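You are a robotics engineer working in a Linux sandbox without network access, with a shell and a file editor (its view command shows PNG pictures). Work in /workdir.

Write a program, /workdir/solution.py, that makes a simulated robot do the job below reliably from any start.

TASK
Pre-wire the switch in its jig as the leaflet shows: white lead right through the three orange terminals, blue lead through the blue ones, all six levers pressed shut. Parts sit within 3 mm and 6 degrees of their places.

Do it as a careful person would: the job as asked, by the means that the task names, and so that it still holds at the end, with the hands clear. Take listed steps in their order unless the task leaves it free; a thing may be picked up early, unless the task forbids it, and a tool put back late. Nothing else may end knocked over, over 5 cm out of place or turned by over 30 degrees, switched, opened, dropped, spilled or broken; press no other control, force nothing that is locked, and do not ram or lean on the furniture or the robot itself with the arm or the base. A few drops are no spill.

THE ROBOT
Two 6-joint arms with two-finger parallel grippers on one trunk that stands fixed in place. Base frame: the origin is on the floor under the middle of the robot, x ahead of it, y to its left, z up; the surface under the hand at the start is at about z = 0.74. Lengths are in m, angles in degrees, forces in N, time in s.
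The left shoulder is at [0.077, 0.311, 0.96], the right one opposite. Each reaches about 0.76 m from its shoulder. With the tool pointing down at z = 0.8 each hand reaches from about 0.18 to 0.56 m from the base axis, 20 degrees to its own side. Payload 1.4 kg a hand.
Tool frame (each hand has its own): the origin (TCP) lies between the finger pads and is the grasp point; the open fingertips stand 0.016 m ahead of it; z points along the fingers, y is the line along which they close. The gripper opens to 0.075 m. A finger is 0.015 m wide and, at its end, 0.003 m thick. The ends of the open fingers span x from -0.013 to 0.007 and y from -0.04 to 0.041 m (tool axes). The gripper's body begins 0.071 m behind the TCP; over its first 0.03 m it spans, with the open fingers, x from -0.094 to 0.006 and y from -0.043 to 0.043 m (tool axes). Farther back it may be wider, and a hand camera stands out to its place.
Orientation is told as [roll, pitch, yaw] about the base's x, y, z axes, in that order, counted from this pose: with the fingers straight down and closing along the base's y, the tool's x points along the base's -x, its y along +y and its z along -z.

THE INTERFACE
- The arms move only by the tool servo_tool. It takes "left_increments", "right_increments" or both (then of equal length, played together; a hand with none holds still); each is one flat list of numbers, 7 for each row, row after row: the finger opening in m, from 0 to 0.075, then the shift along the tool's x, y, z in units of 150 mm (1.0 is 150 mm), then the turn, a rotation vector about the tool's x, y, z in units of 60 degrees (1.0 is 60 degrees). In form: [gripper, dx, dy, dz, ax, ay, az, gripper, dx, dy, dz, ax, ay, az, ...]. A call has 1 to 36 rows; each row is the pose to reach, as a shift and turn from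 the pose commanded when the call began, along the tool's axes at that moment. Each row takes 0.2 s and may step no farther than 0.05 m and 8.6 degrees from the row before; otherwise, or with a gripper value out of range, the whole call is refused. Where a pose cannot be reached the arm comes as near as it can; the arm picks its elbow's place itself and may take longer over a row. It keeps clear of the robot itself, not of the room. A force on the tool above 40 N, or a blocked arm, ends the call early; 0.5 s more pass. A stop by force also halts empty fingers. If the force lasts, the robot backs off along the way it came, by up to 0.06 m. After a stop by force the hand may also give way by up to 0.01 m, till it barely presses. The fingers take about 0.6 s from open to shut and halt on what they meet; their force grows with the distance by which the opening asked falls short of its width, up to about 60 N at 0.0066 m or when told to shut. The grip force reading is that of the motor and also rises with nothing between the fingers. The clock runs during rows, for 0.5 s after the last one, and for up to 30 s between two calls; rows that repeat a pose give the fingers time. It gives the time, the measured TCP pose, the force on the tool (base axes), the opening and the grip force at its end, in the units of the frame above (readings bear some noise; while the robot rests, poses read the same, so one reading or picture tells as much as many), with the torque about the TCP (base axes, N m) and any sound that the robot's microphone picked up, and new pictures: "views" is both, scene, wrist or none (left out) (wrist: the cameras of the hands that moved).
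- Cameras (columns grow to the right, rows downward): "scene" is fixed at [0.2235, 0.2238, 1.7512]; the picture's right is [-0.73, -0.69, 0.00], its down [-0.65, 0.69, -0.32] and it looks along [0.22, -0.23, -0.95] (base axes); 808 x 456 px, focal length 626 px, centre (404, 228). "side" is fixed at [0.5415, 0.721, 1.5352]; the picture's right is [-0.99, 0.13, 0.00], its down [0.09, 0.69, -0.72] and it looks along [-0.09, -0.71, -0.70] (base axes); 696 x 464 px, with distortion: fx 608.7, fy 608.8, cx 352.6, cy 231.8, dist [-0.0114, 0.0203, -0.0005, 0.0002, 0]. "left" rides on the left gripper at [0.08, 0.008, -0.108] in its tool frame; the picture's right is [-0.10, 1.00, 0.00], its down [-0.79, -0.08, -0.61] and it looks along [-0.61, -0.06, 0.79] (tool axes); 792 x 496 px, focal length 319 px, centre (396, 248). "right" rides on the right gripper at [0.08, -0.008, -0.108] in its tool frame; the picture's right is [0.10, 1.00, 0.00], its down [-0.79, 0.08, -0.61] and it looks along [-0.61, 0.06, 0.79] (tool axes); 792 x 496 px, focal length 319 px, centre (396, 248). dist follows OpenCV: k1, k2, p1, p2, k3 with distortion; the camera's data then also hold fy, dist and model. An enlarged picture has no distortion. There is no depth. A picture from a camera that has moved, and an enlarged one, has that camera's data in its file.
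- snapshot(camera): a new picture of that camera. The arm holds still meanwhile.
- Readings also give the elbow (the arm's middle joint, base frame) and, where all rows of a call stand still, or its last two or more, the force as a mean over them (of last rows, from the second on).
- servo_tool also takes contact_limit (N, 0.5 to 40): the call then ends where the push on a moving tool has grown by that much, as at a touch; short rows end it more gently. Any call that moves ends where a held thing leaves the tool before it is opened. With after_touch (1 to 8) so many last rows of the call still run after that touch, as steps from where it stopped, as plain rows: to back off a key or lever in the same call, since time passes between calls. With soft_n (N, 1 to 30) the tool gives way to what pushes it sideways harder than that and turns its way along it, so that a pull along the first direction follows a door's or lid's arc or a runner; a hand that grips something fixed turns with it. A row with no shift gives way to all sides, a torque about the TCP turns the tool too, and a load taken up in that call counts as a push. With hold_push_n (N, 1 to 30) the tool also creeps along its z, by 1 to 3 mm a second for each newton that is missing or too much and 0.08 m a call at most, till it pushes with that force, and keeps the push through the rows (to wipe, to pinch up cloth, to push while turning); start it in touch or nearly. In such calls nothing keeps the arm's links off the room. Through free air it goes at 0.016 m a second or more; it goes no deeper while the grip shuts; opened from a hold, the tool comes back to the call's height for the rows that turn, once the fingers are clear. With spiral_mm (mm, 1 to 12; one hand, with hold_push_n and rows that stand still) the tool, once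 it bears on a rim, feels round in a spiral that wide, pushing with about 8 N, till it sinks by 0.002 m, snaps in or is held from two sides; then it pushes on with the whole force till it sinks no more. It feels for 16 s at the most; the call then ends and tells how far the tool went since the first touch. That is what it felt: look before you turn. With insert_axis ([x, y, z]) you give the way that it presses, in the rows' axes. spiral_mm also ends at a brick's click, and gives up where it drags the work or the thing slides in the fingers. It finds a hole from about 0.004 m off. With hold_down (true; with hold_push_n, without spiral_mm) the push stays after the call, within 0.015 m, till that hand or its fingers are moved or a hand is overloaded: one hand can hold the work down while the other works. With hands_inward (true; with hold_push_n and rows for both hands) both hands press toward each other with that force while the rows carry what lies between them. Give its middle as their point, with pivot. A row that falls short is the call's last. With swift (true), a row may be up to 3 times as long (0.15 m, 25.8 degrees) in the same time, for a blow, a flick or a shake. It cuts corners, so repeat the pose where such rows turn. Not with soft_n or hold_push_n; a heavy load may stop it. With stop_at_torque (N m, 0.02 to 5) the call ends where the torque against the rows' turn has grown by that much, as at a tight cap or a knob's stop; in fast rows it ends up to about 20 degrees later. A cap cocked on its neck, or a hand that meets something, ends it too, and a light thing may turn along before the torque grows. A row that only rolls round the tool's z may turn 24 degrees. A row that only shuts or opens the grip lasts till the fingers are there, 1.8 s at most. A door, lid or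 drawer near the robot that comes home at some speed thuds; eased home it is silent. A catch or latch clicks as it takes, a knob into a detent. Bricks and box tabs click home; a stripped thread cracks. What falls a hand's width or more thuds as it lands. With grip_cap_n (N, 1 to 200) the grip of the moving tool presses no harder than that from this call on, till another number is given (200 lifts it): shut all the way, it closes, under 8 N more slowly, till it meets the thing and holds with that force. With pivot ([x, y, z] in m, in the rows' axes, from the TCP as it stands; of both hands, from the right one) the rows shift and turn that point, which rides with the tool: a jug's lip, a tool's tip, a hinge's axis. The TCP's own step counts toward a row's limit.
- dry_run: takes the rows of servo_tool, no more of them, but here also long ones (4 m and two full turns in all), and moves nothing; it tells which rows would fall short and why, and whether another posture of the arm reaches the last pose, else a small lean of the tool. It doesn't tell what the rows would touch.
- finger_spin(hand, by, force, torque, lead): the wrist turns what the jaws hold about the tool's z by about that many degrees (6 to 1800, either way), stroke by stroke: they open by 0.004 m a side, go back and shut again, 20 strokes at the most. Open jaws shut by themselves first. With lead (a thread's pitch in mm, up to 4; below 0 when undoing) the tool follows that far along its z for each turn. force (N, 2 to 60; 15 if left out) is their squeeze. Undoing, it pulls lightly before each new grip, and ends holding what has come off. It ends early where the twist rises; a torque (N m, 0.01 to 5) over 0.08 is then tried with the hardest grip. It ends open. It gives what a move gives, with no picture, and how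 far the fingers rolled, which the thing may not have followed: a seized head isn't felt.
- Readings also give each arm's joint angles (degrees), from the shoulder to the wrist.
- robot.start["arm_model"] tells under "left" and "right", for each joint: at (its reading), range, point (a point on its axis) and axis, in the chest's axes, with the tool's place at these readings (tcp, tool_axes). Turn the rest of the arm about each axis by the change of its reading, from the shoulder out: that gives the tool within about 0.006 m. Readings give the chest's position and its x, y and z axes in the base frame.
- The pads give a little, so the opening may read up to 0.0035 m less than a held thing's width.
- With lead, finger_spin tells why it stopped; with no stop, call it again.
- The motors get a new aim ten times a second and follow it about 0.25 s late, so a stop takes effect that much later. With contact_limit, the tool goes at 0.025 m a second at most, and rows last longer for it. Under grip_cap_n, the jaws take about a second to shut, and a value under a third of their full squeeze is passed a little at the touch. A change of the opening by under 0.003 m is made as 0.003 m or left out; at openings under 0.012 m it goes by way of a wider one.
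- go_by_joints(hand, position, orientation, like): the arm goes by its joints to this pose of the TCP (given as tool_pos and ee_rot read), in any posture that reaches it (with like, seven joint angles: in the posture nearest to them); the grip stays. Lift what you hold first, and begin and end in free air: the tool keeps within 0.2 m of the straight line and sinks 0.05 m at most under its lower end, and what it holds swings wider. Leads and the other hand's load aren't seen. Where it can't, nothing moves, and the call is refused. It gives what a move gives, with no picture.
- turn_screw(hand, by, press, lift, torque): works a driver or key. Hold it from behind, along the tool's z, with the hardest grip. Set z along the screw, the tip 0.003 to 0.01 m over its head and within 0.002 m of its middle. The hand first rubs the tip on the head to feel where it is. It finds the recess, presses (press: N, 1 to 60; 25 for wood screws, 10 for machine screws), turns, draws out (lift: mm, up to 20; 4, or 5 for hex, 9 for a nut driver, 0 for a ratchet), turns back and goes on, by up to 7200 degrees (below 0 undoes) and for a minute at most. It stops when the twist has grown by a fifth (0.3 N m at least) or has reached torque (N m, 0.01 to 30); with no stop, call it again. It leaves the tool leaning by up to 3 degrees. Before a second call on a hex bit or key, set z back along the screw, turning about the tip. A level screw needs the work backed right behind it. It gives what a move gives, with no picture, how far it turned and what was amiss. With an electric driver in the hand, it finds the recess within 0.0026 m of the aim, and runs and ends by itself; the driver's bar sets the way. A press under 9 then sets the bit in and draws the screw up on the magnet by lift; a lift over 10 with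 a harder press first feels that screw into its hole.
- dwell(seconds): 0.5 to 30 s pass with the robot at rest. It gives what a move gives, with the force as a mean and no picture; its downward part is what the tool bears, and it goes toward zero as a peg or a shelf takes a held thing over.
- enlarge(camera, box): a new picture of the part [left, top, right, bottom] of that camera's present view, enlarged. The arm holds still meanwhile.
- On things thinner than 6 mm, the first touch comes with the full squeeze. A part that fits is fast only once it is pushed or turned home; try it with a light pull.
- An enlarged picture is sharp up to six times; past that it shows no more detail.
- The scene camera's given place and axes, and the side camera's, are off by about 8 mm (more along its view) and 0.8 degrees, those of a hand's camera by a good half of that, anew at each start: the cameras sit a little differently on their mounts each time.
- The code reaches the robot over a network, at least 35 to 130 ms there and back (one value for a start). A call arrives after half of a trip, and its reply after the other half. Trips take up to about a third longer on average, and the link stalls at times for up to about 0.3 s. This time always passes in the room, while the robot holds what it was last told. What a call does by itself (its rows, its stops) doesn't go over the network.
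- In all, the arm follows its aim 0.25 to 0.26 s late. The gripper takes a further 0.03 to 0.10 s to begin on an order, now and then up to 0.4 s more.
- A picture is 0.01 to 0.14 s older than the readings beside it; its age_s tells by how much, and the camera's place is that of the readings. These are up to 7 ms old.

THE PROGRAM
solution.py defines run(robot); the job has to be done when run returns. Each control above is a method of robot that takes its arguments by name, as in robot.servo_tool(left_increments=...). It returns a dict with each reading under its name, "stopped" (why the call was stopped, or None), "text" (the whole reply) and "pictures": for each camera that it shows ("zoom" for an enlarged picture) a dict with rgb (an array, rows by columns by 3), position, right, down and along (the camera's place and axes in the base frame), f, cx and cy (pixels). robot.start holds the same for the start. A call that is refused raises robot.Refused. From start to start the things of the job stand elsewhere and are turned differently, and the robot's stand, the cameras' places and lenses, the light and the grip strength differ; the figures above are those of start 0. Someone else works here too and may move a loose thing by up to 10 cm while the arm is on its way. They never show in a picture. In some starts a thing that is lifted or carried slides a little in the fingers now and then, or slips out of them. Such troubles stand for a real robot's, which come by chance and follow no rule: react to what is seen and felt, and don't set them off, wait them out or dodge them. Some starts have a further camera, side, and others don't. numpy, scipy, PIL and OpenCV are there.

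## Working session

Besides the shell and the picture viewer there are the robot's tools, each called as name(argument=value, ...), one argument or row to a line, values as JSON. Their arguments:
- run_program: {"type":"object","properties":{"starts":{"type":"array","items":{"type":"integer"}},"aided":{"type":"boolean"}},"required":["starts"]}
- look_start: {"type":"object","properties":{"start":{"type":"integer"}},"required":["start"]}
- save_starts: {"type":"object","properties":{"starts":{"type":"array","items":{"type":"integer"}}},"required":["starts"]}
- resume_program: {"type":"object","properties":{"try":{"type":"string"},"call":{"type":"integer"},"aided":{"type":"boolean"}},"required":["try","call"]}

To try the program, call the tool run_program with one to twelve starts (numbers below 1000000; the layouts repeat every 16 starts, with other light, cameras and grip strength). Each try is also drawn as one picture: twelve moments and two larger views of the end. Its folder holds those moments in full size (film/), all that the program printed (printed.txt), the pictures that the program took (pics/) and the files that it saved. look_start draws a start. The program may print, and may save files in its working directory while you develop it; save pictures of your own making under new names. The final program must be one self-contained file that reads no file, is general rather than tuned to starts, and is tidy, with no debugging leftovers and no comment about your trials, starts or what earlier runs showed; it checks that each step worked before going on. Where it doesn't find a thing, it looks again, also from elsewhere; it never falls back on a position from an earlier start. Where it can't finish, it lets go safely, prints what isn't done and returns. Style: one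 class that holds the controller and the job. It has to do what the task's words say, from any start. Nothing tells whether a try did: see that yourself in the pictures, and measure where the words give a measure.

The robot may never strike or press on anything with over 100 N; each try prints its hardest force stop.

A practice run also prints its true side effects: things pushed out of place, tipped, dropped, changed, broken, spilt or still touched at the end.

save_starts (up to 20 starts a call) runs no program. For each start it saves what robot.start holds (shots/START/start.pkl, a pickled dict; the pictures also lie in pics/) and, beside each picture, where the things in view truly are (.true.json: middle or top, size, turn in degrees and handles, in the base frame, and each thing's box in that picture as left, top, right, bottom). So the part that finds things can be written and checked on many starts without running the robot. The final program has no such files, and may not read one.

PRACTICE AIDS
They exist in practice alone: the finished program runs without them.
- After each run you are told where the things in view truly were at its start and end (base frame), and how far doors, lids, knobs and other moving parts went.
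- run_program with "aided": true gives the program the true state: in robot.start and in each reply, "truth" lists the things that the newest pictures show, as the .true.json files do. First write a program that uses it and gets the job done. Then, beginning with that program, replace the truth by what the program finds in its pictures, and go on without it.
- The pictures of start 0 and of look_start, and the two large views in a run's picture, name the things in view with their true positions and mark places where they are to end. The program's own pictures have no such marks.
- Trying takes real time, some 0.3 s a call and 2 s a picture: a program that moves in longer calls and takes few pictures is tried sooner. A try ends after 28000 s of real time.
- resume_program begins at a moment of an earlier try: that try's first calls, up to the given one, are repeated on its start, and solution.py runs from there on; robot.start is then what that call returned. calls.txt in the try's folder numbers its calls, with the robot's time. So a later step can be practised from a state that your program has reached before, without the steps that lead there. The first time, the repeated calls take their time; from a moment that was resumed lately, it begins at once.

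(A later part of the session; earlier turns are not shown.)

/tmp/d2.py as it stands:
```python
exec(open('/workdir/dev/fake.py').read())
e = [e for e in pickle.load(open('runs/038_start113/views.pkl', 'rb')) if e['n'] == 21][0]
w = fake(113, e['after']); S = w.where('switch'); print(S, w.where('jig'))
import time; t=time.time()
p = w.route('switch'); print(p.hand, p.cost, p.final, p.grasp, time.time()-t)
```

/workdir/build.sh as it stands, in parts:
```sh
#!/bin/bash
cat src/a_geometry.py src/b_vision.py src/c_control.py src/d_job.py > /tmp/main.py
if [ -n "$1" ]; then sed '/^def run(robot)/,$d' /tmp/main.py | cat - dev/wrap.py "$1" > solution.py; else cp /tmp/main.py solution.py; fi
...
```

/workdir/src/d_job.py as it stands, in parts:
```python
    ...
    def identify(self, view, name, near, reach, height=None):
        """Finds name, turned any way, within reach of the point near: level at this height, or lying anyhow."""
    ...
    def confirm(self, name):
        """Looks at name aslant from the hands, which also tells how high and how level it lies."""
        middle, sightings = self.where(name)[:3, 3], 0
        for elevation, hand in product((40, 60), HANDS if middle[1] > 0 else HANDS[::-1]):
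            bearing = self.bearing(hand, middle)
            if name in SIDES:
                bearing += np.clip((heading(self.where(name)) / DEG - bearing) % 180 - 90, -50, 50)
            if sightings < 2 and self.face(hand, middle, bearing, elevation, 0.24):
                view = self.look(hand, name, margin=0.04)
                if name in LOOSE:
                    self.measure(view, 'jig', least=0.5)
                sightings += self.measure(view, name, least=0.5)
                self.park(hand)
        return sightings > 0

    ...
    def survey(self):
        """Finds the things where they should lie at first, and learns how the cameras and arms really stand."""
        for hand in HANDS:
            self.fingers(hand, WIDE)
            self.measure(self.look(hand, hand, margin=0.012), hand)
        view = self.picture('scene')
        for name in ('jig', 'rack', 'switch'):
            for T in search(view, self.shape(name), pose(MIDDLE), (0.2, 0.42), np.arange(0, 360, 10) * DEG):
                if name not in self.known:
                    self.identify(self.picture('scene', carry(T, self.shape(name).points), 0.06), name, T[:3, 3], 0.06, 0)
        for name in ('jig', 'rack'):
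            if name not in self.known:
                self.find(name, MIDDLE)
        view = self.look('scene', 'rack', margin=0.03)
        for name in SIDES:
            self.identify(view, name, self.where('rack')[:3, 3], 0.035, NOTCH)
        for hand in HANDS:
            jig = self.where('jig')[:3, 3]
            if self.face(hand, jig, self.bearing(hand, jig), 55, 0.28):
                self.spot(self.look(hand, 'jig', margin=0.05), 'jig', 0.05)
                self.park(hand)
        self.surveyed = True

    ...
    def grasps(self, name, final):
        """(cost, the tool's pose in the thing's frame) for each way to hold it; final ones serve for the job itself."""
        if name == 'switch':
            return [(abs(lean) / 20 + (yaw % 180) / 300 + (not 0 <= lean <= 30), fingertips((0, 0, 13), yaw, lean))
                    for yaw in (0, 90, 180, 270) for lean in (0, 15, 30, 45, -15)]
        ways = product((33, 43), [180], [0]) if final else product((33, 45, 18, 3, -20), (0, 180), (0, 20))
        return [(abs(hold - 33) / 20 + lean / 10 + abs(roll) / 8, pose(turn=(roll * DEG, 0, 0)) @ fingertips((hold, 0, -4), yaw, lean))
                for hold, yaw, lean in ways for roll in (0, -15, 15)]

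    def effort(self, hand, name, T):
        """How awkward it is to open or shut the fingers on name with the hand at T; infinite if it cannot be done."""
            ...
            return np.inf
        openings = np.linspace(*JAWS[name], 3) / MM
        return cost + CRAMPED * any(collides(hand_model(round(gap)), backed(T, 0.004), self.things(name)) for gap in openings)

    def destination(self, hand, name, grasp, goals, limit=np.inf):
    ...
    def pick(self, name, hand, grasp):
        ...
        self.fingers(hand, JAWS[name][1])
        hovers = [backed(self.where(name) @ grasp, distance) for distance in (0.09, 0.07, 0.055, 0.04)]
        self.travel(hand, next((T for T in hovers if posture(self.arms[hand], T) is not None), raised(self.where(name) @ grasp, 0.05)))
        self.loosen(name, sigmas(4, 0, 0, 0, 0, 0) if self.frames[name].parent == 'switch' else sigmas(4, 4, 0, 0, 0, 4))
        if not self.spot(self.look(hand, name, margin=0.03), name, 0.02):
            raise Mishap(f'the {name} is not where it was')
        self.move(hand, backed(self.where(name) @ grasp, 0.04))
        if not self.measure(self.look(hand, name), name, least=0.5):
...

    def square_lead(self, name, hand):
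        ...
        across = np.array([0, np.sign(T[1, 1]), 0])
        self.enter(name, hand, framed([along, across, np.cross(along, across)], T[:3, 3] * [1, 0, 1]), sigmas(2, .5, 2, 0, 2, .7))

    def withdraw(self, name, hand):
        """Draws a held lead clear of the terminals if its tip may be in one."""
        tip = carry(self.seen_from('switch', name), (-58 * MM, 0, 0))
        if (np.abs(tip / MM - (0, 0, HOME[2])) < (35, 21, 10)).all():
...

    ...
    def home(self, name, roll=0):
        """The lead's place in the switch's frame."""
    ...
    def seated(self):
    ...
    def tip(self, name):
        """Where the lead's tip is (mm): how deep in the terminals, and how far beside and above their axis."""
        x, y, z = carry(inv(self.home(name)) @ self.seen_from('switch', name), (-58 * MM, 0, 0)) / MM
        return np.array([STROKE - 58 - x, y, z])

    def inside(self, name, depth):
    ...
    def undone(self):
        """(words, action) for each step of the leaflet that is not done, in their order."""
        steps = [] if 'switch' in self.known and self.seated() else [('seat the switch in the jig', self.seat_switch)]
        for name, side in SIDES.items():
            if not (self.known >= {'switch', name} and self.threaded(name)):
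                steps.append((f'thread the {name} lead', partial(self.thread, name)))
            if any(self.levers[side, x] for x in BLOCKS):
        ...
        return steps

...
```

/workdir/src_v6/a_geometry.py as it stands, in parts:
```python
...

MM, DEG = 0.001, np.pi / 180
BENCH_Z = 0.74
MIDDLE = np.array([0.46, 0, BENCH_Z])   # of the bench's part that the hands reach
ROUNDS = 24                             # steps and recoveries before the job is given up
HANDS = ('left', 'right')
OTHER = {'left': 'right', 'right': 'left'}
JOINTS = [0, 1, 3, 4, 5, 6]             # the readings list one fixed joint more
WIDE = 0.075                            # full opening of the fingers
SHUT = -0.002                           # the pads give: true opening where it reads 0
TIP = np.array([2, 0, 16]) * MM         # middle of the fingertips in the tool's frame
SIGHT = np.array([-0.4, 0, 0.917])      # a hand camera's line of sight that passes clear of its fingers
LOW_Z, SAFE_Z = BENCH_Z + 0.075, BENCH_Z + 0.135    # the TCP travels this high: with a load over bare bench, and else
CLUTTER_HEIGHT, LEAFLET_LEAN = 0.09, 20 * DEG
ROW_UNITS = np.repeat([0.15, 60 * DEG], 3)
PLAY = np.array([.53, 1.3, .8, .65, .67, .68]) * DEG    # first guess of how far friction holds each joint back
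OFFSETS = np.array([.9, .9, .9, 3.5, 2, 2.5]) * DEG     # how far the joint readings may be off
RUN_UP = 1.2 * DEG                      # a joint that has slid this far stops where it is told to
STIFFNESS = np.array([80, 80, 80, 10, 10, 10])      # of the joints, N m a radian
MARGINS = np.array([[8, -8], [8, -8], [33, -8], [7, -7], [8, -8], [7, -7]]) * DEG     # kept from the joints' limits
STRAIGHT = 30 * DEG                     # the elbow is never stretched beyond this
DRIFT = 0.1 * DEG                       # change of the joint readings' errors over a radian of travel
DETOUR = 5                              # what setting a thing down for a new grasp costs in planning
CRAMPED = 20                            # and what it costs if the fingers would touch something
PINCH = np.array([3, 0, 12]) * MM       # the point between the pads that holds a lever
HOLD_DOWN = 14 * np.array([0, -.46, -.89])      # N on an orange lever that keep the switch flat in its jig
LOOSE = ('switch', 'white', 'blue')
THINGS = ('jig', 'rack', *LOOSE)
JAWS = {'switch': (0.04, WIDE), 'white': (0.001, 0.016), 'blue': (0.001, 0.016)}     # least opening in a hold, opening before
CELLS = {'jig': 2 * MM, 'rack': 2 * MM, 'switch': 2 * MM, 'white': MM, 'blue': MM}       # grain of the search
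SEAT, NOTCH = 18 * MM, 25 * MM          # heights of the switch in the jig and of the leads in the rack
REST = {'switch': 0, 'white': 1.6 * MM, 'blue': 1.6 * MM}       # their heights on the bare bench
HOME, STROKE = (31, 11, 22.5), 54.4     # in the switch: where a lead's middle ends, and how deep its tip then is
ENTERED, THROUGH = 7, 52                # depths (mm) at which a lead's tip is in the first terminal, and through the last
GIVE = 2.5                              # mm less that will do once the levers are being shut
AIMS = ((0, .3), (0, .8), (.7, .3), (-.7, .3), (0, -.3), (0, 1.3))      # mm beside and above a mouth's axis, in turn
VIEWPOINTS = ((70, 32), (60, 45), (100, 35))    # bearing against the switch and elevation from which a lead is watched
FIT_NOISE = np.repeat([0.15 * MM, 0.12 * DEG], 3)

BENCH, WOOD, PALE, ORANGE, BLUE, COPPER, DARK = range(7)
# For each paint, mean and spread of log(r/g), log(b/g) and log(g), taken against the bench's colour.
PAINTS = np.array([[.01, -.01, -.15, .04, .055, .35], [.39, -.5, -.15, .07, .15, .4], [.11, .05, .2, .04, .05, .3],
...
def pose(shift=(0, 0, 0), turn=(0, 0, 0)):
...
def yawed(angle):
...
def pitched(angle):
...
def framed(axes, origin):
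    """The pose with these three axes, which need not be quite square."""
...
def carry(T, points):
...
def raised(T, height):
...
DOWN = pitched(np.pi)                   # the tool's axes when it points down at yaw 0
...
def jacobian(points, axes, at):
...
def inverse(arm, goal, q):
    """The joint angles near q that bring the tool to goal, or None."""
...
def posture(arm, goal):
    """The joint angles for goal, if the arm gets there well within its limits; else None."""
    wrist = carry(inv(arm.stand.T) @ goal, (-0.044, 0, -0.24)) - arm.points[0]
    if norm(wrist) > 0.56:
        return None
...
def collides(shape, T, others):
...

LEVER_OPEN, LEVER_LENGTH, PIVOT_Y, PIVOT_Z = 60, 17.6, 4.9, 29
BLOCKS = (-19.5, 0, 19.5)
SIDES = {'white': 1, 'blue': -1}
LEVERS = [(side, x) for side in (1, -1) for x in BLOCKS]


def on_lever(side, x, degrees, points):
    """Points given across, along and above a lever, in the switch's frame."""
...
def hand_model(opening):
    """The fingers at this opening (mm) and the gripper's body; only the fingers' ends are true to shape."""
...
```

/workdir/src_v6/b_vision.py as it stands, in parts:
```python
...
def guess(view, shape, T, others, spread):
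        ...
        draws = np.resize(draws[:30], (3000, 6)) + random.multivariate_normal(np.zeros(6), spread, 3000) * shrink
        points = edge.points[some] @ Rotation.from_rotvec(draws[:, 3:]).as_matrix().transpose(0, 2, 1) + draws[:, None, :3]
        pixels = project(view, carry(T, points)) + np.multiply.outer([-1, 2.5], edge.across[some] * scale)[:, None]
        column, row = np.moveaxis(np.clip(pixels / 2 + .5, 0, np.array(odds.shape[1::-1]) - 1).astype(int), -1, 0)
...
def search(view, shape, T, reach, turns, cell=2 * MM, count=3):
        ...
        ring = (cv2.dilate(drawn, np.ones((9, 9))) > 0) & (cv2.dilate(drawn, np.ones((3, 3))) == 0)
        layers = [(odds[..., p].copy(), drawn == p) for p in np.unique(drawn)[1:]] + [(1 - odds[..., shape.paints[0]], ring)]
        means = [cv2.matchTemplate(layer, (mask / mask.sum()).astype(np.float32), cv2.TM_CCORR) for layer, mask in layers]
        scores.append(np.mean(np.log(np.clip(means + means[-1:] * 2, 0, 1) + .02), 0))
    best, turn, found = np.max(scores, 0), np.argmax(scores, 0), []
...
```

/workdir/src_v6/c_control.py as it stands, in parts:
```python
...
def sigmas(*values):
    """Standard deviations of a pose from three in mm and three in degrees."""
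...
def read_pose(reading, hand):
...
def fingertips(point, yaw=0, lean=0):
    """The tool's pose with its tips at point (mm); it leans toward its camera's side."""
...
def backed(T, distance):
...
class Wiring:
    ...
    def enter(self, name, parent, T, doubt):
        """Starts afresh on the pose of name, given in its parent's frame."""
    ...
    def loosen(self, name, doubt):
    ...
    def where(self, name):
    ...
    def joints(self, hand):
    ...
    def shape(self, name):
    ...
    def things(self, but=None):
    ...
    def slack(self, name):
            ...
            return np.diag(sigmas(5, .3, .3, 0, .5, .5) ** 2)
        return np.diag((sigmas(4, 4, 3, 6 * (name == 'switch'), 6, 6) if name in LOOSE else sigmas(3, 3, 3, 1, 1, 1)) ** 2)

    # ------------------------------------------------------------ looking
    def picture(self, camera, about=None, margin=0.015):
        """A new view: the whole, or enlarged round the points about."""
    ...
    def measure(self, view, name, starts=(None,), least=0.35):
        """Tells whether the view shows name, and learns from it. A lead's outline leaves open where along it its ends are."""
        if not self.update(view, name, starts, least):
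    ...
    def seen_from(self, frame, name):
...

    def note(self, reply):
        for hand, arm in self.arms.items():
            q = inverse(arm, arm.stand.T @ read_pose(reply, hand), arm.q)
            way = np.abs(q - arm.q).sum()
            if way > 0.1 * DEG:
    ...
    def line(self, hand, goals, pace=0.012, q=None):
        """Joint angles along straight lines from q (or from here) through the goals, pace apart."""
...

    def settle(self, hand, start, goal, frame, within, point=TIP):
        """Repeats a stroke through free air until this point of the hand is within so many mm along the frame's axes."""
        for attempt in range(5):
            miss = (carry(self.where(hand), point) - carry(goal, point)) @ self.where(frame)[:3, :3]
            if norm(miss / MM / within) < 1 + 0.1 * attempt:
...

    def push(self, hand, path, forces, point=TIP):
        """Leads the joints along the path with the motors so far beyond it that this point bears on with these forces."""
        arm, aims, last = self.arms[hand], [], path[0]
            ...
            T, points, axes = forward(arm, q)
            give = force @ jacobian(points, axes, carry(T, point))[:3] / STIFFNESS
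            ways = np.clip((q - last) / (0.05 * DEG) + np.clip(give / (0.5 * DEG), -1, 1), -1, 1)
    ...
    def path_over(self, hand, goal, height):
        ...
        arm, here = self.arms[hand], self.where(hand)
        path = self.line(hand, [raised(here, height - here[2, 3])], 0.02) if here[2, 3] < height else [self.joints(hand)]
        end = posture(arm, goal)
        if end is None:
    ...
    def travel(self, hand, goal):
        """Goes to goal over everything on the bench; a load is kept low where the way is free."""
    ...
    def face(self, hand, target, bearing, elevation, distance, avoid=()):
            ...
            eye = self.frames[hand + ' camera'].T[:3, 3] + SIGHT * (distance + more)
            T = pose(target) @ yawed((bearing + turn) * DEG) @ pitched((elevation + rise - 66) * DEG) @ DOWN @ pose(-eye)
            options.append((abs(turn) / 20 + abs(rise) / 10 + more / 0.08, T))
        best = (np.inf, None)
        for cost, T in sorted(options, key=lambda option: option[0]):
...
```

```bash
cd /workdir && python3 - <<'E'
def edit(p, pairs):
    s=open(p).read()
    for a,b in pairs:
        assert s.count(a)==1,(p,a,s.count(a)); s=s.replace(a,b)
    open(p,'w').write(s)

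s=open('src/a_geometry.py').read()
head=s[:s.index("MM, DEG = ")]; tail=s[s.index("BENCH, WOOD, PALE"):]
mid='''MM, DEG = 0.001, np.pi / 180

# The bench and the things on it.
BENCH_Z = 0.74
MIDDLE = np.array([0.46, 0, BENCH_Z])               # of the part of the bench that the hands reach
CLUTTER_HEIGHT, LEAFLET_LEAN = 0.09, 20 * DEG
LOOSE = ('switch', 'white', 'blue')
THINGS = ('jig', 'rack', *LOOSE)
SIDES = {'white': 1, 'blue': -1}                    # each lead's side of the switch
BLOCKS = (-19.5, 0, 19.5)                           # the terminal blocks' places along the switch (mm)
LEVERS = [(side, x) for side in (1, -1) for x in BLOCKS]
LEVER_OPEN, LEVER_LENGTH, PIVOT_Y, PIVOT_Z = 60, 17.6, 4.9, 29      # degrees, and mm
SEAT, NOTCH = 18 * MM, 25 * MM                      # heights of the switch in the jig and of the leads in the rack
REST = {'switch': 0, 'white': 1.6 * MM, 'blue': 1.6 * MM}           # and their heights on the bare bench
BARE_END = np.array([-58, 0, 0]) * MM               # a lead's tip in its own frame
HOME, STROKE = (31, 11, 22.5), 54.4                 # mm in the switch: a threaded lead's middle, and its tip's depth
ENTERED, THROUGH = 7, 52                            # the tip's depths (mm) in the first terminal, and through the last
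GIVE = 2.5                                          # mm less that will do once the levers are being shut

# The arms and hands.
HANDS = ('left', 'right')
OTHER = {'left': 'right', 'right': 'left'}
JOINTS = [0, 1, 3, 4, 5, 6]                         # the readings list one fixed joint more
ROW_UNITS = np.repeat([0.15, 60 * DEG], 3)
WRIST, REACH = (-0.044, 0, -0.24), 0.56             # the wrist in the tool's frame, and how far the arm carries it
WIDE, SHUT = 0.075, -0.002                          # the fingers' true openings; the pads give where they meet
TIP = np.array([2, 0, 16]) * MM                     # middle of the fingertips in the tool's frame
PINCH = np.array([3, 0, 12]) * MM                   # the point between the pads that holds a lever
SIGHT = np.array([-0.4, 0, 0.917])                  # a hand camera's line of sight that passes clear of its fingers
STIFFNESS = np.array([80, 80, 80, 10, 10, 10])      # of the joints, N m a radian
PLAY = np.array([.53, 1.3, .8, .65, .67, .68]) * DEG    # first guess of how far friction holds each joint back
OFFSETS = np.array([.9, .9, .9, 3.5, 2, 2.5]) * DEG     # how far the joint readings may be off
DRIFT = 0.1 * DEG                                   # change of these errors over a radian of travel
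RUN_UP = 1.2 * DEG                                  # a joint that has slid this far stops where it is told to
MARGINS = np.array([[8, -8], [8, -8], [33, -8], [7, -7], [8, -8], [7, -7]]) * DEG       # kept from the joints' limits
STRAIGHT = 30 * DEG                                 # the elbow is never stretched beyond this

# How the job is done.
ROUNDS = 24                                         # steps and recoveries before it is given up
LOW_Z, SAFE_Z = BENCH_Z + 0.075, BENCH_Z + 0.135    # the TCP travels this high: with a load over bare bench, and else
JAWS = {'switch': (0.04, WIDE), 'white': (0.001, 0.016), 'blue': (0.001, 0.016)}    # least opening in a hold, and before
DETOUR = 5                                          # what setting a thing down for a new grasp costs in planning
CRAMPED = 20                                        # and what it costs if the fingers would touch something
AIMS = ((0, .3), (0, .8), (.7, .3), (-.7, .3), (0, -.3), (0, 1.3))      # mm beside and above a mouth's axis, in turn
VIEWPOINTS = ((70, 32), (60, 45), (100, 35))        # bearings against the switch and elevations for watching a lead
HOLD_DOWN = 14 * np.array([0, -.46, -.89])          # N on an orange lever that keep the switch flat in its jig

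# The pictures.
CELLS = {'jig': 2 * MM, 'rack': 2 * MM, 'switch': 2 * MM, 'white': MM, 'blue': MM}      # grain of the search
FIT_NOISE = np.repeat([0.15 * MM, 0.12 * DEG], 3)
'''
open('src/a_geometry.py','w').write(head+mid+tail)
edit('src/a_geometry.py',[
("""LEVER_OPEN, LEVER_LENGTH, PIVOT_Y, PIVOT_Z = 60, 17.6, 4.9, 29
BLOCKS = (-19.5, 0, 19.5)
SIDES = {'white': 1, 'blue': -1}
LEVERS = [(side, x) for side in (1, -1) for x in BLOCKS]


""",""),
("""    wrist = carry(inv(arm.stand.T) @ goal, (-0.044, 0, -0.24)) - arm.points[0]
    if norm(wrist) > 0.56:""","""    wrist = carry(inv(arm.stand.T) @ goal, WRIST) - arm.points[0]
    if norm(wrist) > REACH:"""),
("# least opening in a hold, and before","# openings: least in a hold, before"),
])
edit('src/b_vision.py',[
("""        points = edge.points[some] @ Rotation.from_rotvec(draws[:, 3:]).as_matrix().transpose(0, 2, 1) + draws[:, None, :3]
""","""        turns = Rotation.from_rotvec(draws[:, 3:]).as_matrix()
        points = edge.points[some] @ turns.transpose(0, 2, 1) + draws[:, None, :3]
"""),
("""        layers = [(odds[..., p].copy(), drawn == p) for p in np.unique(drawn)[1:]] + [(1 - odds[..., shape.paints[0]], ring)]
        means = [cv2.matchTemplate(layer, (mask / mask.sum()).astype(np.float32), cv2.TM_CCORR) for layer, mask in layers]
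""","""        layers = [(odds[..., paint].copy(), drawn == paint) for paint in np.unique(drawn)[1:]]
        layers.append((1 - odds[..., shape.paints[0]], ring))
        means = [cv2.matchTemplate(layer, np.float32(mask / mask.sum()), cv2.TM_CCORR) for layer, mask in layers]
"""),
])
edit('src/c_control.py',[
("""        return np.diag((sigmas(4, 4, 3, 6 * (name == 'switch'), 6, 6) if name in LOOSE else sigmas(3, 3, 3, 1, 1, 1)) ** 2)
""","""        if name in LOOSE:
            return np.diag(sigmas(4, 4, 3, 6 * (name == 'switch'), 6, 6) ** 2)
        return np.diag(sigmas(3, 3, 3, 1, 1, 1) ** 2)
"""),
('''"""Tells whether the view shows name, and learns from it. A lead's outline leaves open where along it its ends are."""''',
 '''"""Tells whether the view shows name, and learns from it. A lead's colours tell where along it its ends are."""'''),
('''"""Repeats a stroke through free air until this point of the hand is within so many mm along the frame's axes."""''',
 '''"""Repeats a stroke through free air until the fingertips are within so many mm along the frame's axes."""'''),
("def settle(self, hand, start, goal, frame, within, point=TIP):","def settle(self, hand, start, goal, frame, within):"),
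("miss = (carry(self.where(hand), point) - carry(goal, point))","miss = (carry(self.where(hand), TIP) - carry(goal, TIP))"),
("def push(self, hand, path, forces, point=TIP):","def push(self, hand, path, forces):"),
('''"""Leads the joints along the path with the motors so far beyond it that this point bears on with these forces."""''',
 '''"""Leads the joints along the path with the motors so far beyond it that the fingertips bear on with forces."""'''),
("jacobian(points, axes, carry(T, point))","jacobian(points, axes, carry(T, TIP))"),
("""        path = self.line(hand, [raised(here, height - here[2, 3])], 0.02) if here[2, 3] < height else [self.joints(hand)]
""","""        rise = height - here[2, 3]
        path = self.line(hand, [raised(here, rise)], 0.02) if rise > 0 else [self.joints(hand)]
"""),
("""            T = pose(target) @ yawed((bearing + turn) * DEG) @ pitched((elevation + rise - 66) * DEG) @ DOWN @ pose(-eye)
            options.append((abs(turn) / 20 + abs(rise) / 10 + more / 0.08, T))
""","""            slant = yawed((bearing + turn) * DEG) @ pitched((elevation + rise) * DEG - np.arcsin(SIGHT[2])) @ DOWN
            options.append((abs(turn) / 20 + abs(rise) / 10 + more / 0.08, pose(target) @ slant @ pose(-eye)))
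"""),
("""            q = inverse(arm, arm.stand.T @ read_pose(reply, hand), arm.q)
""","""            coarse = np.array(reply[hand + '_joint angles'])[JOINTS] * DEG
            q = inverse(arm, arm.stand.T @ read_pose(reply, hand), coarse)
            q = coarse if q is None else q
"""),
("""    def note(self, reply):
""","""    def note(self, reply):
        \"\"\"Takes in the readings of a reply.\"\"\"
"""),
])
edit('src/d_job.py',[
("""                if name not in self.known:
                    self.identify(self.picture('scene', carry(T, self.shape(name).points), 0.06), name, T[:3, 3], 0.06, 0)
""","""                if name not in self.known:
                    close_up = self.picture('scene', carry(T, self.shape(name).points), 0.06)
                    self.identify(close_up, name, T[:3, 3], 0.06, 0)
"""),
("""        return [(abs(hold - 33) / 20 + lean / 10 + abs(roll) / 8, pose(turn=(roll * DEG, 0, 0)) @ fingertips((hold, 0, -4), yaw, lean))
                for hold, yaw, lean in ways for roll in (0, -15, 15)]
""","""        return [(abs(hold - 33) / 20 + lean / 10 + abs(roll) / 8,
                 pose(turn=(roll * DEG, 0, 0)) @ fingertips((hold, 0, -4), yaw, lean))
                for hold, yaw, lean in ways for roll in (0, -15, 15)]
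"""),
("""        openings = np.linspace(*JAWS[name], 3) / MM
        return cost + CRAMPED * any(collides(hand_model(round(gap)), backed(T, 0.004), self.things(name)) for gap in openings)
""","""        shapes = [hand_model(round(opening / MM)) for opening in np.linspace(*JAWS[name], 3)]
        return cost + CRAMPED * any(collides(shape, backed(T, 0.004), self.things(name)) for shape in shapes)
"""),
("""        hovers = [backed(self.where(name) @ grasp, distance) for distance in (0.09, 0.07, 0.055, 0.04)]
        self.travel(hand, next((T for T in hovers if posture(self.arms[hand], T) is not None), raised(self.where(name) @ grasp, 0.05)))
        self.loosen(name, sigmas(4, 0, 0, 0, 0, 0) if self.frames[name].parent == 'switch' else sigmas(4, 4, 0, 0, 0, 4))
""","""        hovers = [backed(self.where(name) @ grasp, distance) for distance in (0.09, 0.07, 0.055, 0.04)]
        hovers = [T for T in hovers if posture(self.arms[hand], T) is not None]
        self.travel(hand, hovers[0] if hovers else raised(self.where(name) @ grasp, 0.05))
        free = self.frames[name].parent != 'switch'
        self.loosen(name, sigmas(4, 4 * free, 0, 0, 0, 4 * free))
"""),
("""        self.enter(name, hand, framed([along, across, np.cross(along, across)], T[:3, 3] * [1, 0, 1]), sigmas(2, .5, 2, 0, 2, .7))
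""","""        squared = framed([along, across, np.cross(along, across)], T[:3, 3] * [1, 0, 1])
        self.enter(name, hand, squared, sigmas(2, .5, 2, 0, 2, .7))
"""),
("tip = carry(self.seen_from('switch', name), (-58 * MM, 0, 0))","tip = carry(self.seen_from('switch', name), BARE_END)"),
("""        x, y, z = carry(inv(self.home(name)) @ self.seen_from('switch', name), (-58 * MM, 0, 0)) / MM
        return np.array([STROKE - 58 - x, y, z])
""","""        x, y, z = (carry(inv(self.home(name)) @ self.seen_from('switch', name), BARE_END) - BARE_END) / MM
        return np.array([STROKE - x, y, z])
"""),
("""        steps = [] if 'switch' in self.known and self.seated() else [('seat the switch in the jig', self.seat_switch)]
""","""        steps = []
        if not (self.known >= {'jig', 'switch'} and self.seated()):
            steps.append(('seat the switch in the jig', self.seat_switch))
"""),
])
E
awk 'length>120 {print FILENAME": "FNR": "length}' src/*.py; grep -n "settle(\|push(" src/*.py; python3 -c "
import numpy as np; print(np.degrees(np.arcsin(.917)))"; ./build.sh dev/full.py; python3 /tmp/d2.py
```

```text
src/c_control.py:314:    def settle(self, hand, start, goal, frame, within):
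src/c_control.py:322:    def push(self, hand, path, forces):
src/d_job.py:241:            self.settle(hand, over(0.04), over(0.018), 'jig', (1.3, 1.3, 4))
src/d_job.py:433:            self.settle(hand, self.pinch(lever, lean, away=35), self.pinch(lever, lean, away=13), 'switch', (1, 2, 2))
src/d_job.py:450:        self.push(hand, arc[:1] * 5 + arc + arc[-1:] * 4, np.outer(shares, force))
66.49136947793632
[[-0.98  0.06  0.2   0.57]
 [-0.05 -1.    0.01  0.02]
 [ 0.2   0.    0.98  0.75]
 [ 0.    0.    0.    1.  ]] [[ 0.    1.    0.    0.48]
 [-1.    0.    0.   -0.05]
 [ 0.   -0.    1.    0.74]
 [ 0.    0.    0.    1.  ]]
right 3.719256075663871 True [[ 0.71 -0.   -0.71  0.01]
 [-0.   -1.    0.   -0.  ]
 [-0.71  0.   -0.71  0.03]
 [ 0.    0.    0.    1.  ]] 0.11014080047607422
```

run_program(
  starts=[301,302,303,304,305,306,307,308,309,310,311,312],
  aided=true,
)

```text
start 301: the program ran to its end; ended at 432 s after 269 calls; force stops 0; side effects: none; picture: runs/045_start301/film.png
truly, at the start (base frame, m): lever-terminal switch middle [0.453, 0.077, 0.754], turned -141.0 degrees; white bridge lead middle [0.502, -0.24, 0.765], turned -90.0 degrees; blue bridge lead middle [0.458, -0.24, 0.765], turned -90.0 degrees; grey bell push module middle [0.47, 0.34, 0.757], turned -90.0 degrees; white socket module middle [0.47, 0.285, 0.757], turned -90.0 degrees; cream switch module middle [0.47, 0.23, 0.757], turned -90.0 degrees; red pigtail middle [0.561, 0.334, 0.788], turned -90.0 degrees; brown pigtail middle [0.562, 0.302, 0.788], turned -90.0 degrees; white pigtail middle [0.562, 0.268, 0.788], turned -90.0 degrees; blue pigtail middle [0.597, 0.333, 0.788], turned -90.0 degrees; first orange terminal lever middle [0.443, 0.057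, 0.776], turned to 60.0 degrees (shut 0.0, open 60.0); green pigtail middle [0.597, 0.3, 0.788], turned -90.0 degrees; first blue terminal lever middle [0.432, 0.072, 0.776], turned to 60.0 degrees (shut 0.0, open 60.0); second orange terminal lever middle [0.459, 0.07, 0.776], turned to 60.0 degrees (shut 0.0, open 60.0); white face plate middle [0.49, 0.655, 0.757], turned -90.0 degrees; black pigtail middle [0.598, 0.268, 0.788], turned -90.0 degrees
truly, at the end (base frame, m): lever-terminal switch middle [0.525, -0.05, 0.772], turned -89.0 degrees; white bridge lead middle [0.536, -0.081, 0.781], turned -90.0 degrees; blue bridge lead middle [0.514, -0.082, 0.781], turned -90.0 degrees; grey bell push module middle [0.47, 0.34, 0.757], turned -90.0 degrees; white socket module middle [0.47, 0.285, 0.757], turned -90.0 degrees; first blue terminal lever middle [0.511, -0.07, 0.787], turned to 0.0 degrees (shut 0.0, open 60.0); cream switch module middle [0.47, 0.23, 0.757], turned -90.0 degrees; white face plate middle [0.49, 0.655, 0.757], turned -90.0 degrees; red pigtail middle [0.561, 0.334, 0.788], turned -90.0 degrees; second blue terminal lever middle [0.511, -0.051, 0.787], turned to 0.0 degrees (shut 0.0, open 60.0); first orange terminal lever middle [0.539, -0.07, 0.787], turned to -0.0 degrees (shut 0.0, open 60.0); brown pigtail middle [0.562, 0.302, 0.788], turned -90.0 degrees; third blue terminal lever middle [0.511, -0.031, 0.787], turned to -0.0 degrees (shut 0.0, open 60.0); second orange terminal lever middle [0.539, -0.05, 0.787], turned to -0.0 degrees (shut 0.0, open 60.0); white pigtail middle [0.562, 0.268, 0.788], turned -90.0 degrees; blue pigtail middle [0.597, 0.333, 0.788], turned -90.0 degrees
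truly, parts that move: first orange terminal lever turns from 0 (shut) to 60 (open) degrees: 60 at the start, -0 to 60 on the way, -0 at the end; first blue terminal lever turns from 0 (shut) to 60 (open) degrees: 60 at the start, 0 to 60 on the way, 0 at the end; second orange terminal lever turns from 0 (shut) to 60 (open) degrees: 60 at the start, 0 to 60 on the way, -0 at the end; second blue terminal lever turns from 0 (shut) to 60 (open) degrees: 60 at the start, 0 to 60 on the way, 0 at the end; third orange terminal lever turns from 0 (shut) to 60 (open) degrees: 60 at the start, 0 to 60 on the way, -0 at the end; third blue terminal lever turns from 0 (shut) to 60 (open) degrees: 60 at the start, 0 to 60 on the way, -0 at the end

start 302: the program ran to its end; ended at 421 s after 264 calls; force stops 0; side effects: none; picture: runs/045_start302/film.png
truly, at the start (base frame, m): lever-terminal switch middle [0.451, 0.183, 0.754], turned 112.0 degrees; white bridge lead middle [0.452, -0.19, 0.765], turned -90.0 degrees; blue bridge lead middle [0.408, -0.19, 0.765], turned -90.0 degrees; grey bell push module middle [0.42, 0.39, 0.757], turned -90.0 degrees; white socket module middle [0.42, 0.335, 0.757], turned -90.0 degrees; cream switch module middle [0.42, 0.28, 0.757], turned -90.0 degrees; red pigtail middle [0.511, 0.384, 0.788], turned -90.0 degrees; brown pigtail middle [0.512, 0.352, 0.788], turned -90.0 degrees; white pigtail middle [0.512, 0.318, 0.788], turned -90.0 degrees; blue pigtail middle [0.547, 0.384, 0.788], turned -90.0 degrees; green pigtail middle [0.547, 0.35, 0.788], turned -90.0 degrees; first orange terminal lever middle [0.435, 0.197, 0.776], turned to 60.0 degrees (shut 0.0, open 60.0); black pigtail middle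 [0.548, 0.318, 0.788], turned -90.0 degrees; first blue terminal lever middle [0.453, 0.204, 0.776], turned to 60.0 degrees (shut 0.0, open 60.0); yellow pigtail middle [0.548, 0.286, 0.788], turned -90.0 degrees; second orange terminal lever middle [0.442, 0.179, 0.776], turned to 60.0 degrees (shut 0.0, open 60.0)
truly, at the end (base frame, m): lever-terminal switch middle [0.476, 0.0, 0.772], turned -90.0 degrees; white bridge lead middle [0.486, -0.03, 0.781], turned -90.0 degrees; blue bridge lead middle [0.464, -0.03, 0.781], turned -90.0 degrees; grey bell push module middle [0.42, 0.39, 0.757], turned -90.0 degrees; white socket module middle [0.42, 0.335, 0.757], turned -90.0 degrees; cream switch module middle [0.42, 0.28, 0.757], turned -90.0 degrees; red pigtail middle [0.511, 0.384, 0.788], turned -90.0 degrees; brown pigtail middle [0.512, 0.352, 0.788], turned -90.0 degrees; white pigtail middle [0.512, 0.318, 0.788], turned -90.0 degrees; blue pigtail middle [0.547, 0.384, 0.788], turned -90.0 degrees; green pigtail middle [0.547, 0.35, 0.788], turned -90.0 degrees; black pigtail middle [0.548, 0.318, 0.788], turned -90.0 degrees; white face plate middle [0.44, 0.705, 0.757], turned -90.0 degrees; first blue terminal lever middle [0.462, -0.019, 0.787], turned to 0.0 degrees (shut 0.0, open 60.0); yellow pigtail middle [0.548, 0.286, 0.788], turned -90.0 degrees; second blue terminal lever middle [0.462, 0.0, 0.787], turned to 0.0 degrees (shut 0.0, open 60.0)
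truly, parts that move: first orange terminal lever turns from 0 (shut) to 60 (open) degrees: 60 at the start, 0 to 60 on the way, -0 at the end; first blue terminal lever turns from 0 (shut) to 60 (open) degrees: 60 at the start, 0 to 60 on the way, 0 at the end; second orange terminal lever turns from 0 (shut) to 60 (open) degrees: 60 at the start, 0 to 60 on the way, -0 at the end; third orange terminal lever turns from 0 (shut) to 60 (open) degrees: 60 at the start, 0 to 60 on the way, -0 at the end; third blue terminal lever turns from 0 (shut) to 60 (open) degrees: 60 at the start, 0 to 60 on the way, 0 at the end; second blue terminal lever turns from 0 (shut) to 60 (open) degrees: 60 at the start, 0 to 60 on the way, 0 at the end

start 303: the program ran to its end; ended at 387 s after 241 calls; force stops 0; side effects: none; picture: runs/045_start303/film.png
truly, at the start (base frame, m): lever-terminal switch middle [0.505, 0.174, 0.754], turned -124.0 degrees; white bridge lead middle [0.502, -0.19, 0.765], turned -90.0 degrees; blue bridge lead middle [0.458, -0.19, 0.765], turned -90.0 degrees; grey bell push module middle [0.47, 0.39, 0.757], turned -90.0 degrees; white socket module middle [0.47, 0.335, 0.757], turned -90.0 degrees; cream switch module middle [0.47, 0.28, 0.757], turned -90.0 degrees; red pigtail middle [0.561, 0.384, 0.788], turned -90.0 degrees; brown pigtail middle [0.562, 0.353, 0.788], turned -90.0 degrees; white pigtail middle [0.562, 0.318, 0.788], turned -90.0 degrees; blue pigtail middle [0.597, 0.384, 0.788], turned -90.0 degrees; green pigtail middle [0.597, 0.35, 0.788], turned -90.0 degrees; black pigtail middle [0.598, 0.318, 0.788], turned -90.0 degrees; third blue terminal lever middle [0.508, 0.195, 0.776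], turned to 60.0 degrees (shut 0.0, open 60.0); second blue terminal lever middle [0.497, 0.179, 0.776], turned to 60.0 degrees (shut 0.0, open 60.0); first blue terminal lever middle [0.486, 0.163, 0.776], turned to 60.0 degrees (shut 0.0, open 60.0); yellow pigtail middle [0.598, 0.286, 0.788], turned -90.0 degrees
truly, at the end (base frame, m): lever-terminal switch middle [0.525, 0.001, 0.772], turned -91.0 degrees; white bridge lead middle [0.535, -0.03, 0.781], turned -91.0 degrees; blue bridge lead middle [0.513, -0.03, 0.781], turned -91.0 degrees; grey bell push module middle [0.47, 0.39, 0.757], turned -90.0 degrees; white socket module middle [0.47, 0.335, 0.757], turned -90.0 degrees; cream switch module middle [0.47, 0.28, 0.757], turned -90.0 degrees; red pigtail middle [0.561, 0.384, 0.788], turned -90.0 degrees; brown pigtail middle [0.562, 0.353, 0.788], turned -90.0 degrees; white pigtail middle [0.562, 0.318, 0.788], turned -90.0 degrees; blue pigtail middle [0.597, 0.384, 0.788], turned -90.0 degrees; green pigtail middle [0.597, 0.35, 0.788], turned -90.0 degrees; white face plate middle [0.49, 0.705, 0.757], turned -90.0 degrees; first blue terminal lever middle [0.511, -0.019, 0.787], turned to 0.0 degrees (shut 0.0, open 60.0); black pigtail middle [0.598, 0.318, 0.788], turned -90.0 degrees; yellow pigtail middle [0.598, 0.286, 0.788], turned -90.0 degrees; second blue terminal lever middle [0.511, 0.001, 0.787], turned to 0.1 degrees (shut 0.0, open 60.0)
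truly, parts that move: third blue terminal lever turns from 0 (shut) to 60 (open) degrees: 60 at the start, 0 to 60 on the way, 0 at the end; second blue terminal lever turns from 0 (shut) to 60 (open) degrees: 60 at the start, 0 to 60 on the way, 0.1 at the end; first blue terminal lever turns from 0 (shut) to 60 (open) degrees: 60 at the start, 0 to 60 on the way, 0 at the end; first orange terminal lever turns from 0 (shut) to 60 (open) degrees: 60 at the start, 0 to 60 on the way, -0 at the end; second orange terminal lever turns from 0 (shut) to 60 (open) degrees: 60 at the start, 0 to 60 on the way, -0 at the end; third orange terminal lever turns from 0 (shut) to 60 (open) degrees: 60 at the start, -0 to 60 on the way, -0 at the end

start 304: the program ran to its end; ended at 463 s after 271 calls; force stops 0; side effects: none; picture: runs/045_start304/film.png
truly, at the start (base frame, m): lever-terminal switch middle [0.519, 0.211, 0.754], turned 152.0 degrees; white bridge lead middle [0.452, -0.14, 0.765], turned -90.0 degrees; blue bridge lead middle [0.408, -0.14, 0.765], turned -90.0 degrees; grey bell push module middle [0.42, 0.44, 0.757], turned -90.0 degrees; white socket module middle [0.42, 0.385, 0.757], turned -90.0 degrees; cream switch module middle [0.42, 0.33, 0.757], turned -90.0 degrees; red pigtail middle [0.511, 0.434, 0.788], turned -90.0 degrees; brown pigtail middle [0.512, 0.402, 0.788], turned -90.0 degrees; white pigtail middle [0.512, 0.368, 0.788], turned -90.0 degrees; blue pigtail middle [0.547, 0.433, 0.788], turned -90.0 degrees; green pigtail middle [0.547, 0.4, 0.788], turned -90.0 degrees; black pigtail middle [0.548, 0.368, 0.788], turned -90.0 degrees; yellow pigtail middle [0.548, 0.336, 0.788], turned -90.0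 degrees; first blue terminal lever middle [0.506, 0.229, 0.776], turned to 60.0 degrees (shut 0.0, open 60.0); first orange terminal lever middle [0.498, 0.212, 0.776], turned to 60.0 degrees (shut 0.0, open 60.0); white face plate middle [0.44, 0.755, 0.757], turned -90.0 degrees
truly, at the end (base frame, m): lever-terminal switch middle [0.475, 0.05, 0.772], turned -91.0 degrees; white bridge lead middle [0.485, 0.02, 0.781], turned -91.0 degrees; blue bridge lead middle [0.463, 0.019, 0.781], turned -91.0 degrees; grey bell push module middle [0.42, 0.44, 0.757], turned -90.0 degrees; white socket module middle [0.42, 0.385, 0.757], turned -90.0 degrees; cream switch module middle [0.42, 0.33, 0.757], turned -90.0 degrees; red pigtail middle [0.511, 0.434, 0.788], turned -90.0 degrees; brown pigtail middle [0.512, 0.402, 0.788], turned -90.0 degrees; white pigtail middle [0.512, 0.368, 0.788], turned -90.0 degrees; blue pigtail middle [0.547, 0.433, 0.788], turned -90.0 degrees; green pigtail middle [0.547, 0.4, 0.788], turned -90.0 degrees; black pigtail middle [0.548, 0.368, 0.788], turned -90.0 degrees; yellow pigtail middle [0.548, 0.336, 0.788], turned -90.0 degrees; first blue terminal lever middle [0.461, 0.031, 0.787], turned to 0.0 degrees (shut 0.0, open 60.0); white face plate middle [0.44, 0.755, 0.757], turned -90.0 degrees; first orange terminal lever middle [0.488, 0.031, 0.787], turned to -0.0 degrees (shut 0.0, open 60.0)
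truly, parts that move: first blue terminal lever turns from 0 (shut) to 60 (open) degrees: 60 at the start, 0 to 60 on the way, 0 at the end; first orange terminal lever turns from 0 (shut) to 60 (open) degrees: 60 at the start, 0 to 60 on the way, -0 at the end; second orange terminal lever turns from 0 (shut) to 60 (open) degrees: 60 at the start, 0 to 60 on the way, -0 at the end; third orange terminal lever turns from 0 (shut) to 60 (open) degrees: 60 at the start, 0 to 60 on the way, 0 at the end; second blue terminal lever turns from 0 (shut) to 60 (open) degrees: 60 at the start, 0 to 60 on the way, 0.1 at the end; third blue terminal lever turns from 0 (shut) to 60 (open) degrees: 60 at the start, 0 to 60 on the way, 0 at the end

start 305: the program ran to its end; ended at 385 s after 237 calls; force stops 0; side effects: none; picture: runs/045_start305/film.png
truly, at the start (base frame, m): lever-terminal switch middle [0.557, 0.097, 0.754], turned -2.0 degrees; white bridge lead middle [0.452, -0.24, 0.765], turned -90.0 degrees; blue bridge lead middle [0.408, -0.24, 0.765], turned -90.0 degrees; grey bell push module middle [0.42, 0.34, 0.757], turned -90.0 degrees; white socket module middle [0.42, 0.285, 0.757], turned -90.0 degrees; red pigtail middle [0.511, 0.334, 0.788], turned -90.0 degrees; brown pigtail middle [0.512, 0.302, 0.788], turned -90.0 degrees; cream switch module middle [0.42, 0.23, 0.757], turned -90.0 degrees; blue pigtail middle [0.547, 0.333, 0.788], turned -90.0 degrees; green pigtail middle [0.547, 0.3, 0.788], turned -90.0 degrees; black pigtail middle [0.548, 0.268, 0.788], turned -90.0 degrees; white face plate middle [0.44, 0.655, 0.757], turned -90.0 degrees; yellow pigtail middle [0.548, 0.236, 0.788], turned -90.0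 degrees; third orange terminal lever middle [0.537, 0.107, 0.776], turned to 60.0 degrees (shut 0.0, open 60.0); second orange terminal lever middle [0.557, 0.106, 0.776], turned to 60.0 degrees (shut 0.0, open 60.0); third blue terminal lever middle [0.537, 0.088, 0.776], turned to 60.0 degrees (shut 0.0, open 60.0)
truly, at the end (base frame, m): lever-terminal switch middle [0.476, -0.05, 0.772], turned -90.0 degrees; white bridge lead middle [0.487, -0.08, 0.781], turned -90.0 degrees; blue bridge lead middle [0.464, -0.08, 0.781], turned -91.0 degrees; grey bell push module middle [0.42, 0.34, 0.757], turned -90.0 degrees; white socket module middle [0.42, 0.285, 0.757], turned -90.0 degrees; red pigtail middle [0.511, 0.334, 0.788], turned -90.0 degrees; first blue terminal lever middle [0.462, -0.069, 0.787], turned to 0.0 degrees (shut 0.0, open 60.0); white face plate middle [0.44, 0.655, 0.757], turned -90.0 degrees; cream switch module middle [0.42, 0.23, 0.757], turned -90.0 degrees; brown pigtail middle [0.512, 0.302, 0.788], turned -90.0 degrees; second blue terminal lever middle [0.462, -0.05, 0.787], turned to 0.0 degrees (shut 0.0, open 60.0); first orange terminal lever middle [0.489, -0.069, 0.787], turned to -0.0 degrees (shut 0.0, open 60.0); blue pigtail middle [0.547, 0.333, 0.788], turned -90.0 degrees; white pigtail middle [0.512, 0.268, 0.788], turned -90.0 degrees; third blue terminal lever middle [0.462, -0.03, 0.787], turned to 0.0 degrees (shut 0.0, open 60.0); second orange terminal lever middle [0.489, -0.05, 0.787], turned to -0.0 degrees (shut 0.0, open 60.0)
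truly, parts that move: third orange terminal lever turns from 0 (shut) to 60 (open) degrees: 60 at the start, 0 to 60 on the way, 0 at the end; second orange terminal lever turns from 0 (shut) to 60 (open) degrees: 60 at the start, 0 to 60 on the way, -0 at the end; third blue terminal lever turns from 0 (shut) to 60 (open) degrees: 60 at the start, 0 to 60 on the way, 0 at the end; second blue terminal lever turns from 0 (shut) to 60 (open) degrees: 60 at the start, 0 to 60 on the way, 0 at the end; first blue terminal lever turns from 0 (shut) to 60 (open) degrees: 60 at the start, 0 to 60 on the way, 0 at the end; first orange terminal lever turns from 0 (shut) to 60 (open) degrees: 60 at the start, 0 to 60 on the way, -0 at the end
Mishap: stopped in row 20 (left hand): the held thing left the tool; the commanded pose is now the measured one

start 306: the program ran to its end; ended at 440 s after 267 calls; force stops 0; side effects: none; picture: runs/045_start306/film.png
truly, at the start (base frame, m): lever-terminal switch middle [0.438, 0.062, 0.754], turned 129.0 degrees; white bridge lead middle [0.452, -0.29, 0.765], turned -90.0 degrees; blue bridge lead middle [0.408, -0.29, 0.765], turned -90.0 degrees; grey bell push module middle [0.42, 0.29, 0.757], turned -90.0 degrees; white socket module middle [0.42, 0.235, 0.757], turned -90.0 degrees; red pigtail middle [0.511, 0.284, 0.788], turned -90.0 degrees; brown pigtail middle [0.512, 0.252, 0.788], turned -90.0 degrees; cream switch module middle [0.42, 0.18, 0.757], turned -90.0 degrees; blue pigtail middle [0.547, 0.284, 0.788], turned -90.0 degrees; white pigtail middle [0.512, 0.218, 0.788], turned -90.0 degrees; green pigtail middle [0.547, 0.25, 0.788], turned -90.0 degrees; white face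 plate middle [0.44, 0.605, 0.757], turned -90.0 degrees; black pigtail middle [0.548, 0.218, 0.788], turned -90.0 degrees; yellow pigtail middle [0.548, 0.186, 0.788], turned -90.0 degrees; first blue terminal lever middle [0.433, 0.083, 0.776], turned to 60.0 degrees (shut 0.0, open 60.0); first orange terminal lever middle [0.418, 0.071, 0.776], turned to 60.0 degrees (shut 0.0, open 60.0)
truly, at the end (base frame, m): lever-terminal switch middle [0.476, -0.099, 0.772], turned -90.0 degrees; white bridge lead middle [0.486, -0.13, 0.781], turned -90.0 degrees; blue bridge lead middle [0.464, -0.13, 0.781], turned -91.0 degrees; grey bell push module middle [0.42, 0.29, 0.757], turned -90.0 degrees; first blue terminal lever middle [0.462, -0.119, 0.787], turned to 0.0 degrees (shut 0.0, open 60.0); white face plate middle [0.44, 0.605, 0.757], turned -90.0 degrees; second blue terminal lever middle [0.462, -0.099, 0.787], turned to 0.0 degrees (shut 0.0, open 60.0); first orange terminal lever middle [0.489, -0.119, 0.787], turned to -0.0 degrees (shut 0.0, open 60.0); white socket module middle [0.42, 0.235, 0.757], turned -90.0 degrees; third blue terminal lever middle [0.462, -0.08, 0.787], turned to 0.0 degrees (shut 0.0, open 60.0); second orange terminal lever middle [0.489, -0.099, 0.787], turned to -0.0 degrees (shut 0.0, open 60.0); red pigtail middle [0.511, 0.284, 0.788], turned -90.0 degrees; third orange terminal lever middle [0.489, -0.08, 0.787], turned to 0.0 degrees (shut 0.0, open 60.0); brown pigtail middle [0.512, 0.252, 0.788], turned -90.0 degrees; cream switch module middle [0.42, 0.18, 0.757], turned -90.0 degrees; blue pigtail middle [0.547, 0.284, 0.788], turned -90.0 degrees
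truly, parts that move: first blue terminal lever turns from 0 (shut) to 60 (open) degrees: 60 at the start, 0 to 60 on the way, 0 at the end; first orange terminal lever turns from 0 (shut) to 60 (open) degrees: 60 at the start, 0 to 60 on the way, -0 at the end; third orange terminal lever turns from 0 (shut) to 60 (open) degrees: 60 at the start, 0 to 60 on the way, 0 at the end; second orange terminal lever turns from 0 (shut) to 60 (open) degrees: 60 at the start, 0 to 60 on the way, -0 at the end; third blue terminal lever turns from 0 (shut) to 60 (open) degrees: 60 at the start, 0 to 60 on the way, 0 at the end; second blue terminal lever turns from 0 (shut) to 60 (open) degrees: 60 at the start, 0 to 60 on the way, 0 at the end

start 307: the program ran to its end; ended at 414 s after 244 calls; force stops 0; side effects: none; picture: runs/045_start307/film.png
truly, at the start (base frame, m): lever-terminal switch middle [0.497, 0.185, 0.754], turned -147.0 degrees; white bridge lead middle [0.502, -0.19, 0.765], turned -90.0 degrees; blue bridge lead middle [0.458, -0.19, 0.765], turned -90.0 degrees; grey bell push module middle [0.47, 0.39, 0.757], turned -90.0 degrees; white socket module middle [0.47, 0.335, 0.757], turned -90.0 degrees; cream switch module middle [0.47, 0.28, 0.757], turned -90.0 degrees; red pigtail middle [0.561, 0.384, 0.788], turned -90.0 degrees; brown pigtail middle [0.562, 0.353, 0.788], turned -90.0 degrees; white pigtail middle [0.562, 0.318, 0.788], turned -90.0 degrees; blue pigtail middle [0.597, 0.384, 0.788], turned -90.0 degrees; green pigtail middle [0.597, 0.35, 0.788], turned -90.0 degrees; first blue terminal lever middle [0.475, 0.182, 0.776], turned to 60.0 degrees (shut 0.0, open 60.0); second blue terminal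 lever middle [0.492, 0.193, 0.776], turned to 60.0 degrees (shut 0.0, open 60.0); third blue terminal lever middle [0.508, 0.203, 0.776], turned to 60.0 degrees (shut 0.0, open 60.0); black pigtail middle [0.598, 0.318, 0.788], turned -90.0 degrees; first orange terminal lever middle [0.486, 0.166, 0.776], turned to 60.0 degrees (shut 0.0, open 60.0)
truly, at the end (base frame, m): lever-terminal switch middle [0.525, 0.0, 0.772], turned -89.0 degrees; white bridge lead middle [0.537, -0.031, 0.781], turned -89.0 degrees; blue bridge lead middle [0.514, -0.031, 0.781], turned -89.0 degrees; grey bell push module middle [0.47, 0.39, 0.757], turned -90.0 degrees; white socket module middle [0.47, 0.335, 0.757], turned -90.0 degrees; cream switch module middle [0.47, 0.28, 0.757], turned -90.0 degrees; red pigtail middle [0.561, 0.384, 0.788], turned -90.0 degrees; brown pigtail middle [0.562, 0.353, 0.788], turned -90.0 degrees; white pigtail middle [0.562, 0.318, 0.788], turned -90.0 degrees; blue pigtail middle [0.597, 0.384, 0.788], turned -90.0 degrees; green pigtail middle [0.597, 0.35, 0.788], turned -90.0 degrees; white face plate middle [0.49, 0.705, 0.757], turned -90.0 degrees; black pigtail middle [0.598, 0.318, 0.788], turned -90.0 degrees; first blue terminal lever middle [0.511, -0.02, 0.787], turned to 0.0 degrees (shut 0.0, open 60.0); yellow pigtail middle [0.598, 0.286, 0.788], turned -90.0 degrees; second blue terminal lever middle [0.511, 0.0, 0.787], turned to 0.0 degrees (shut 0.0, open 60.0)
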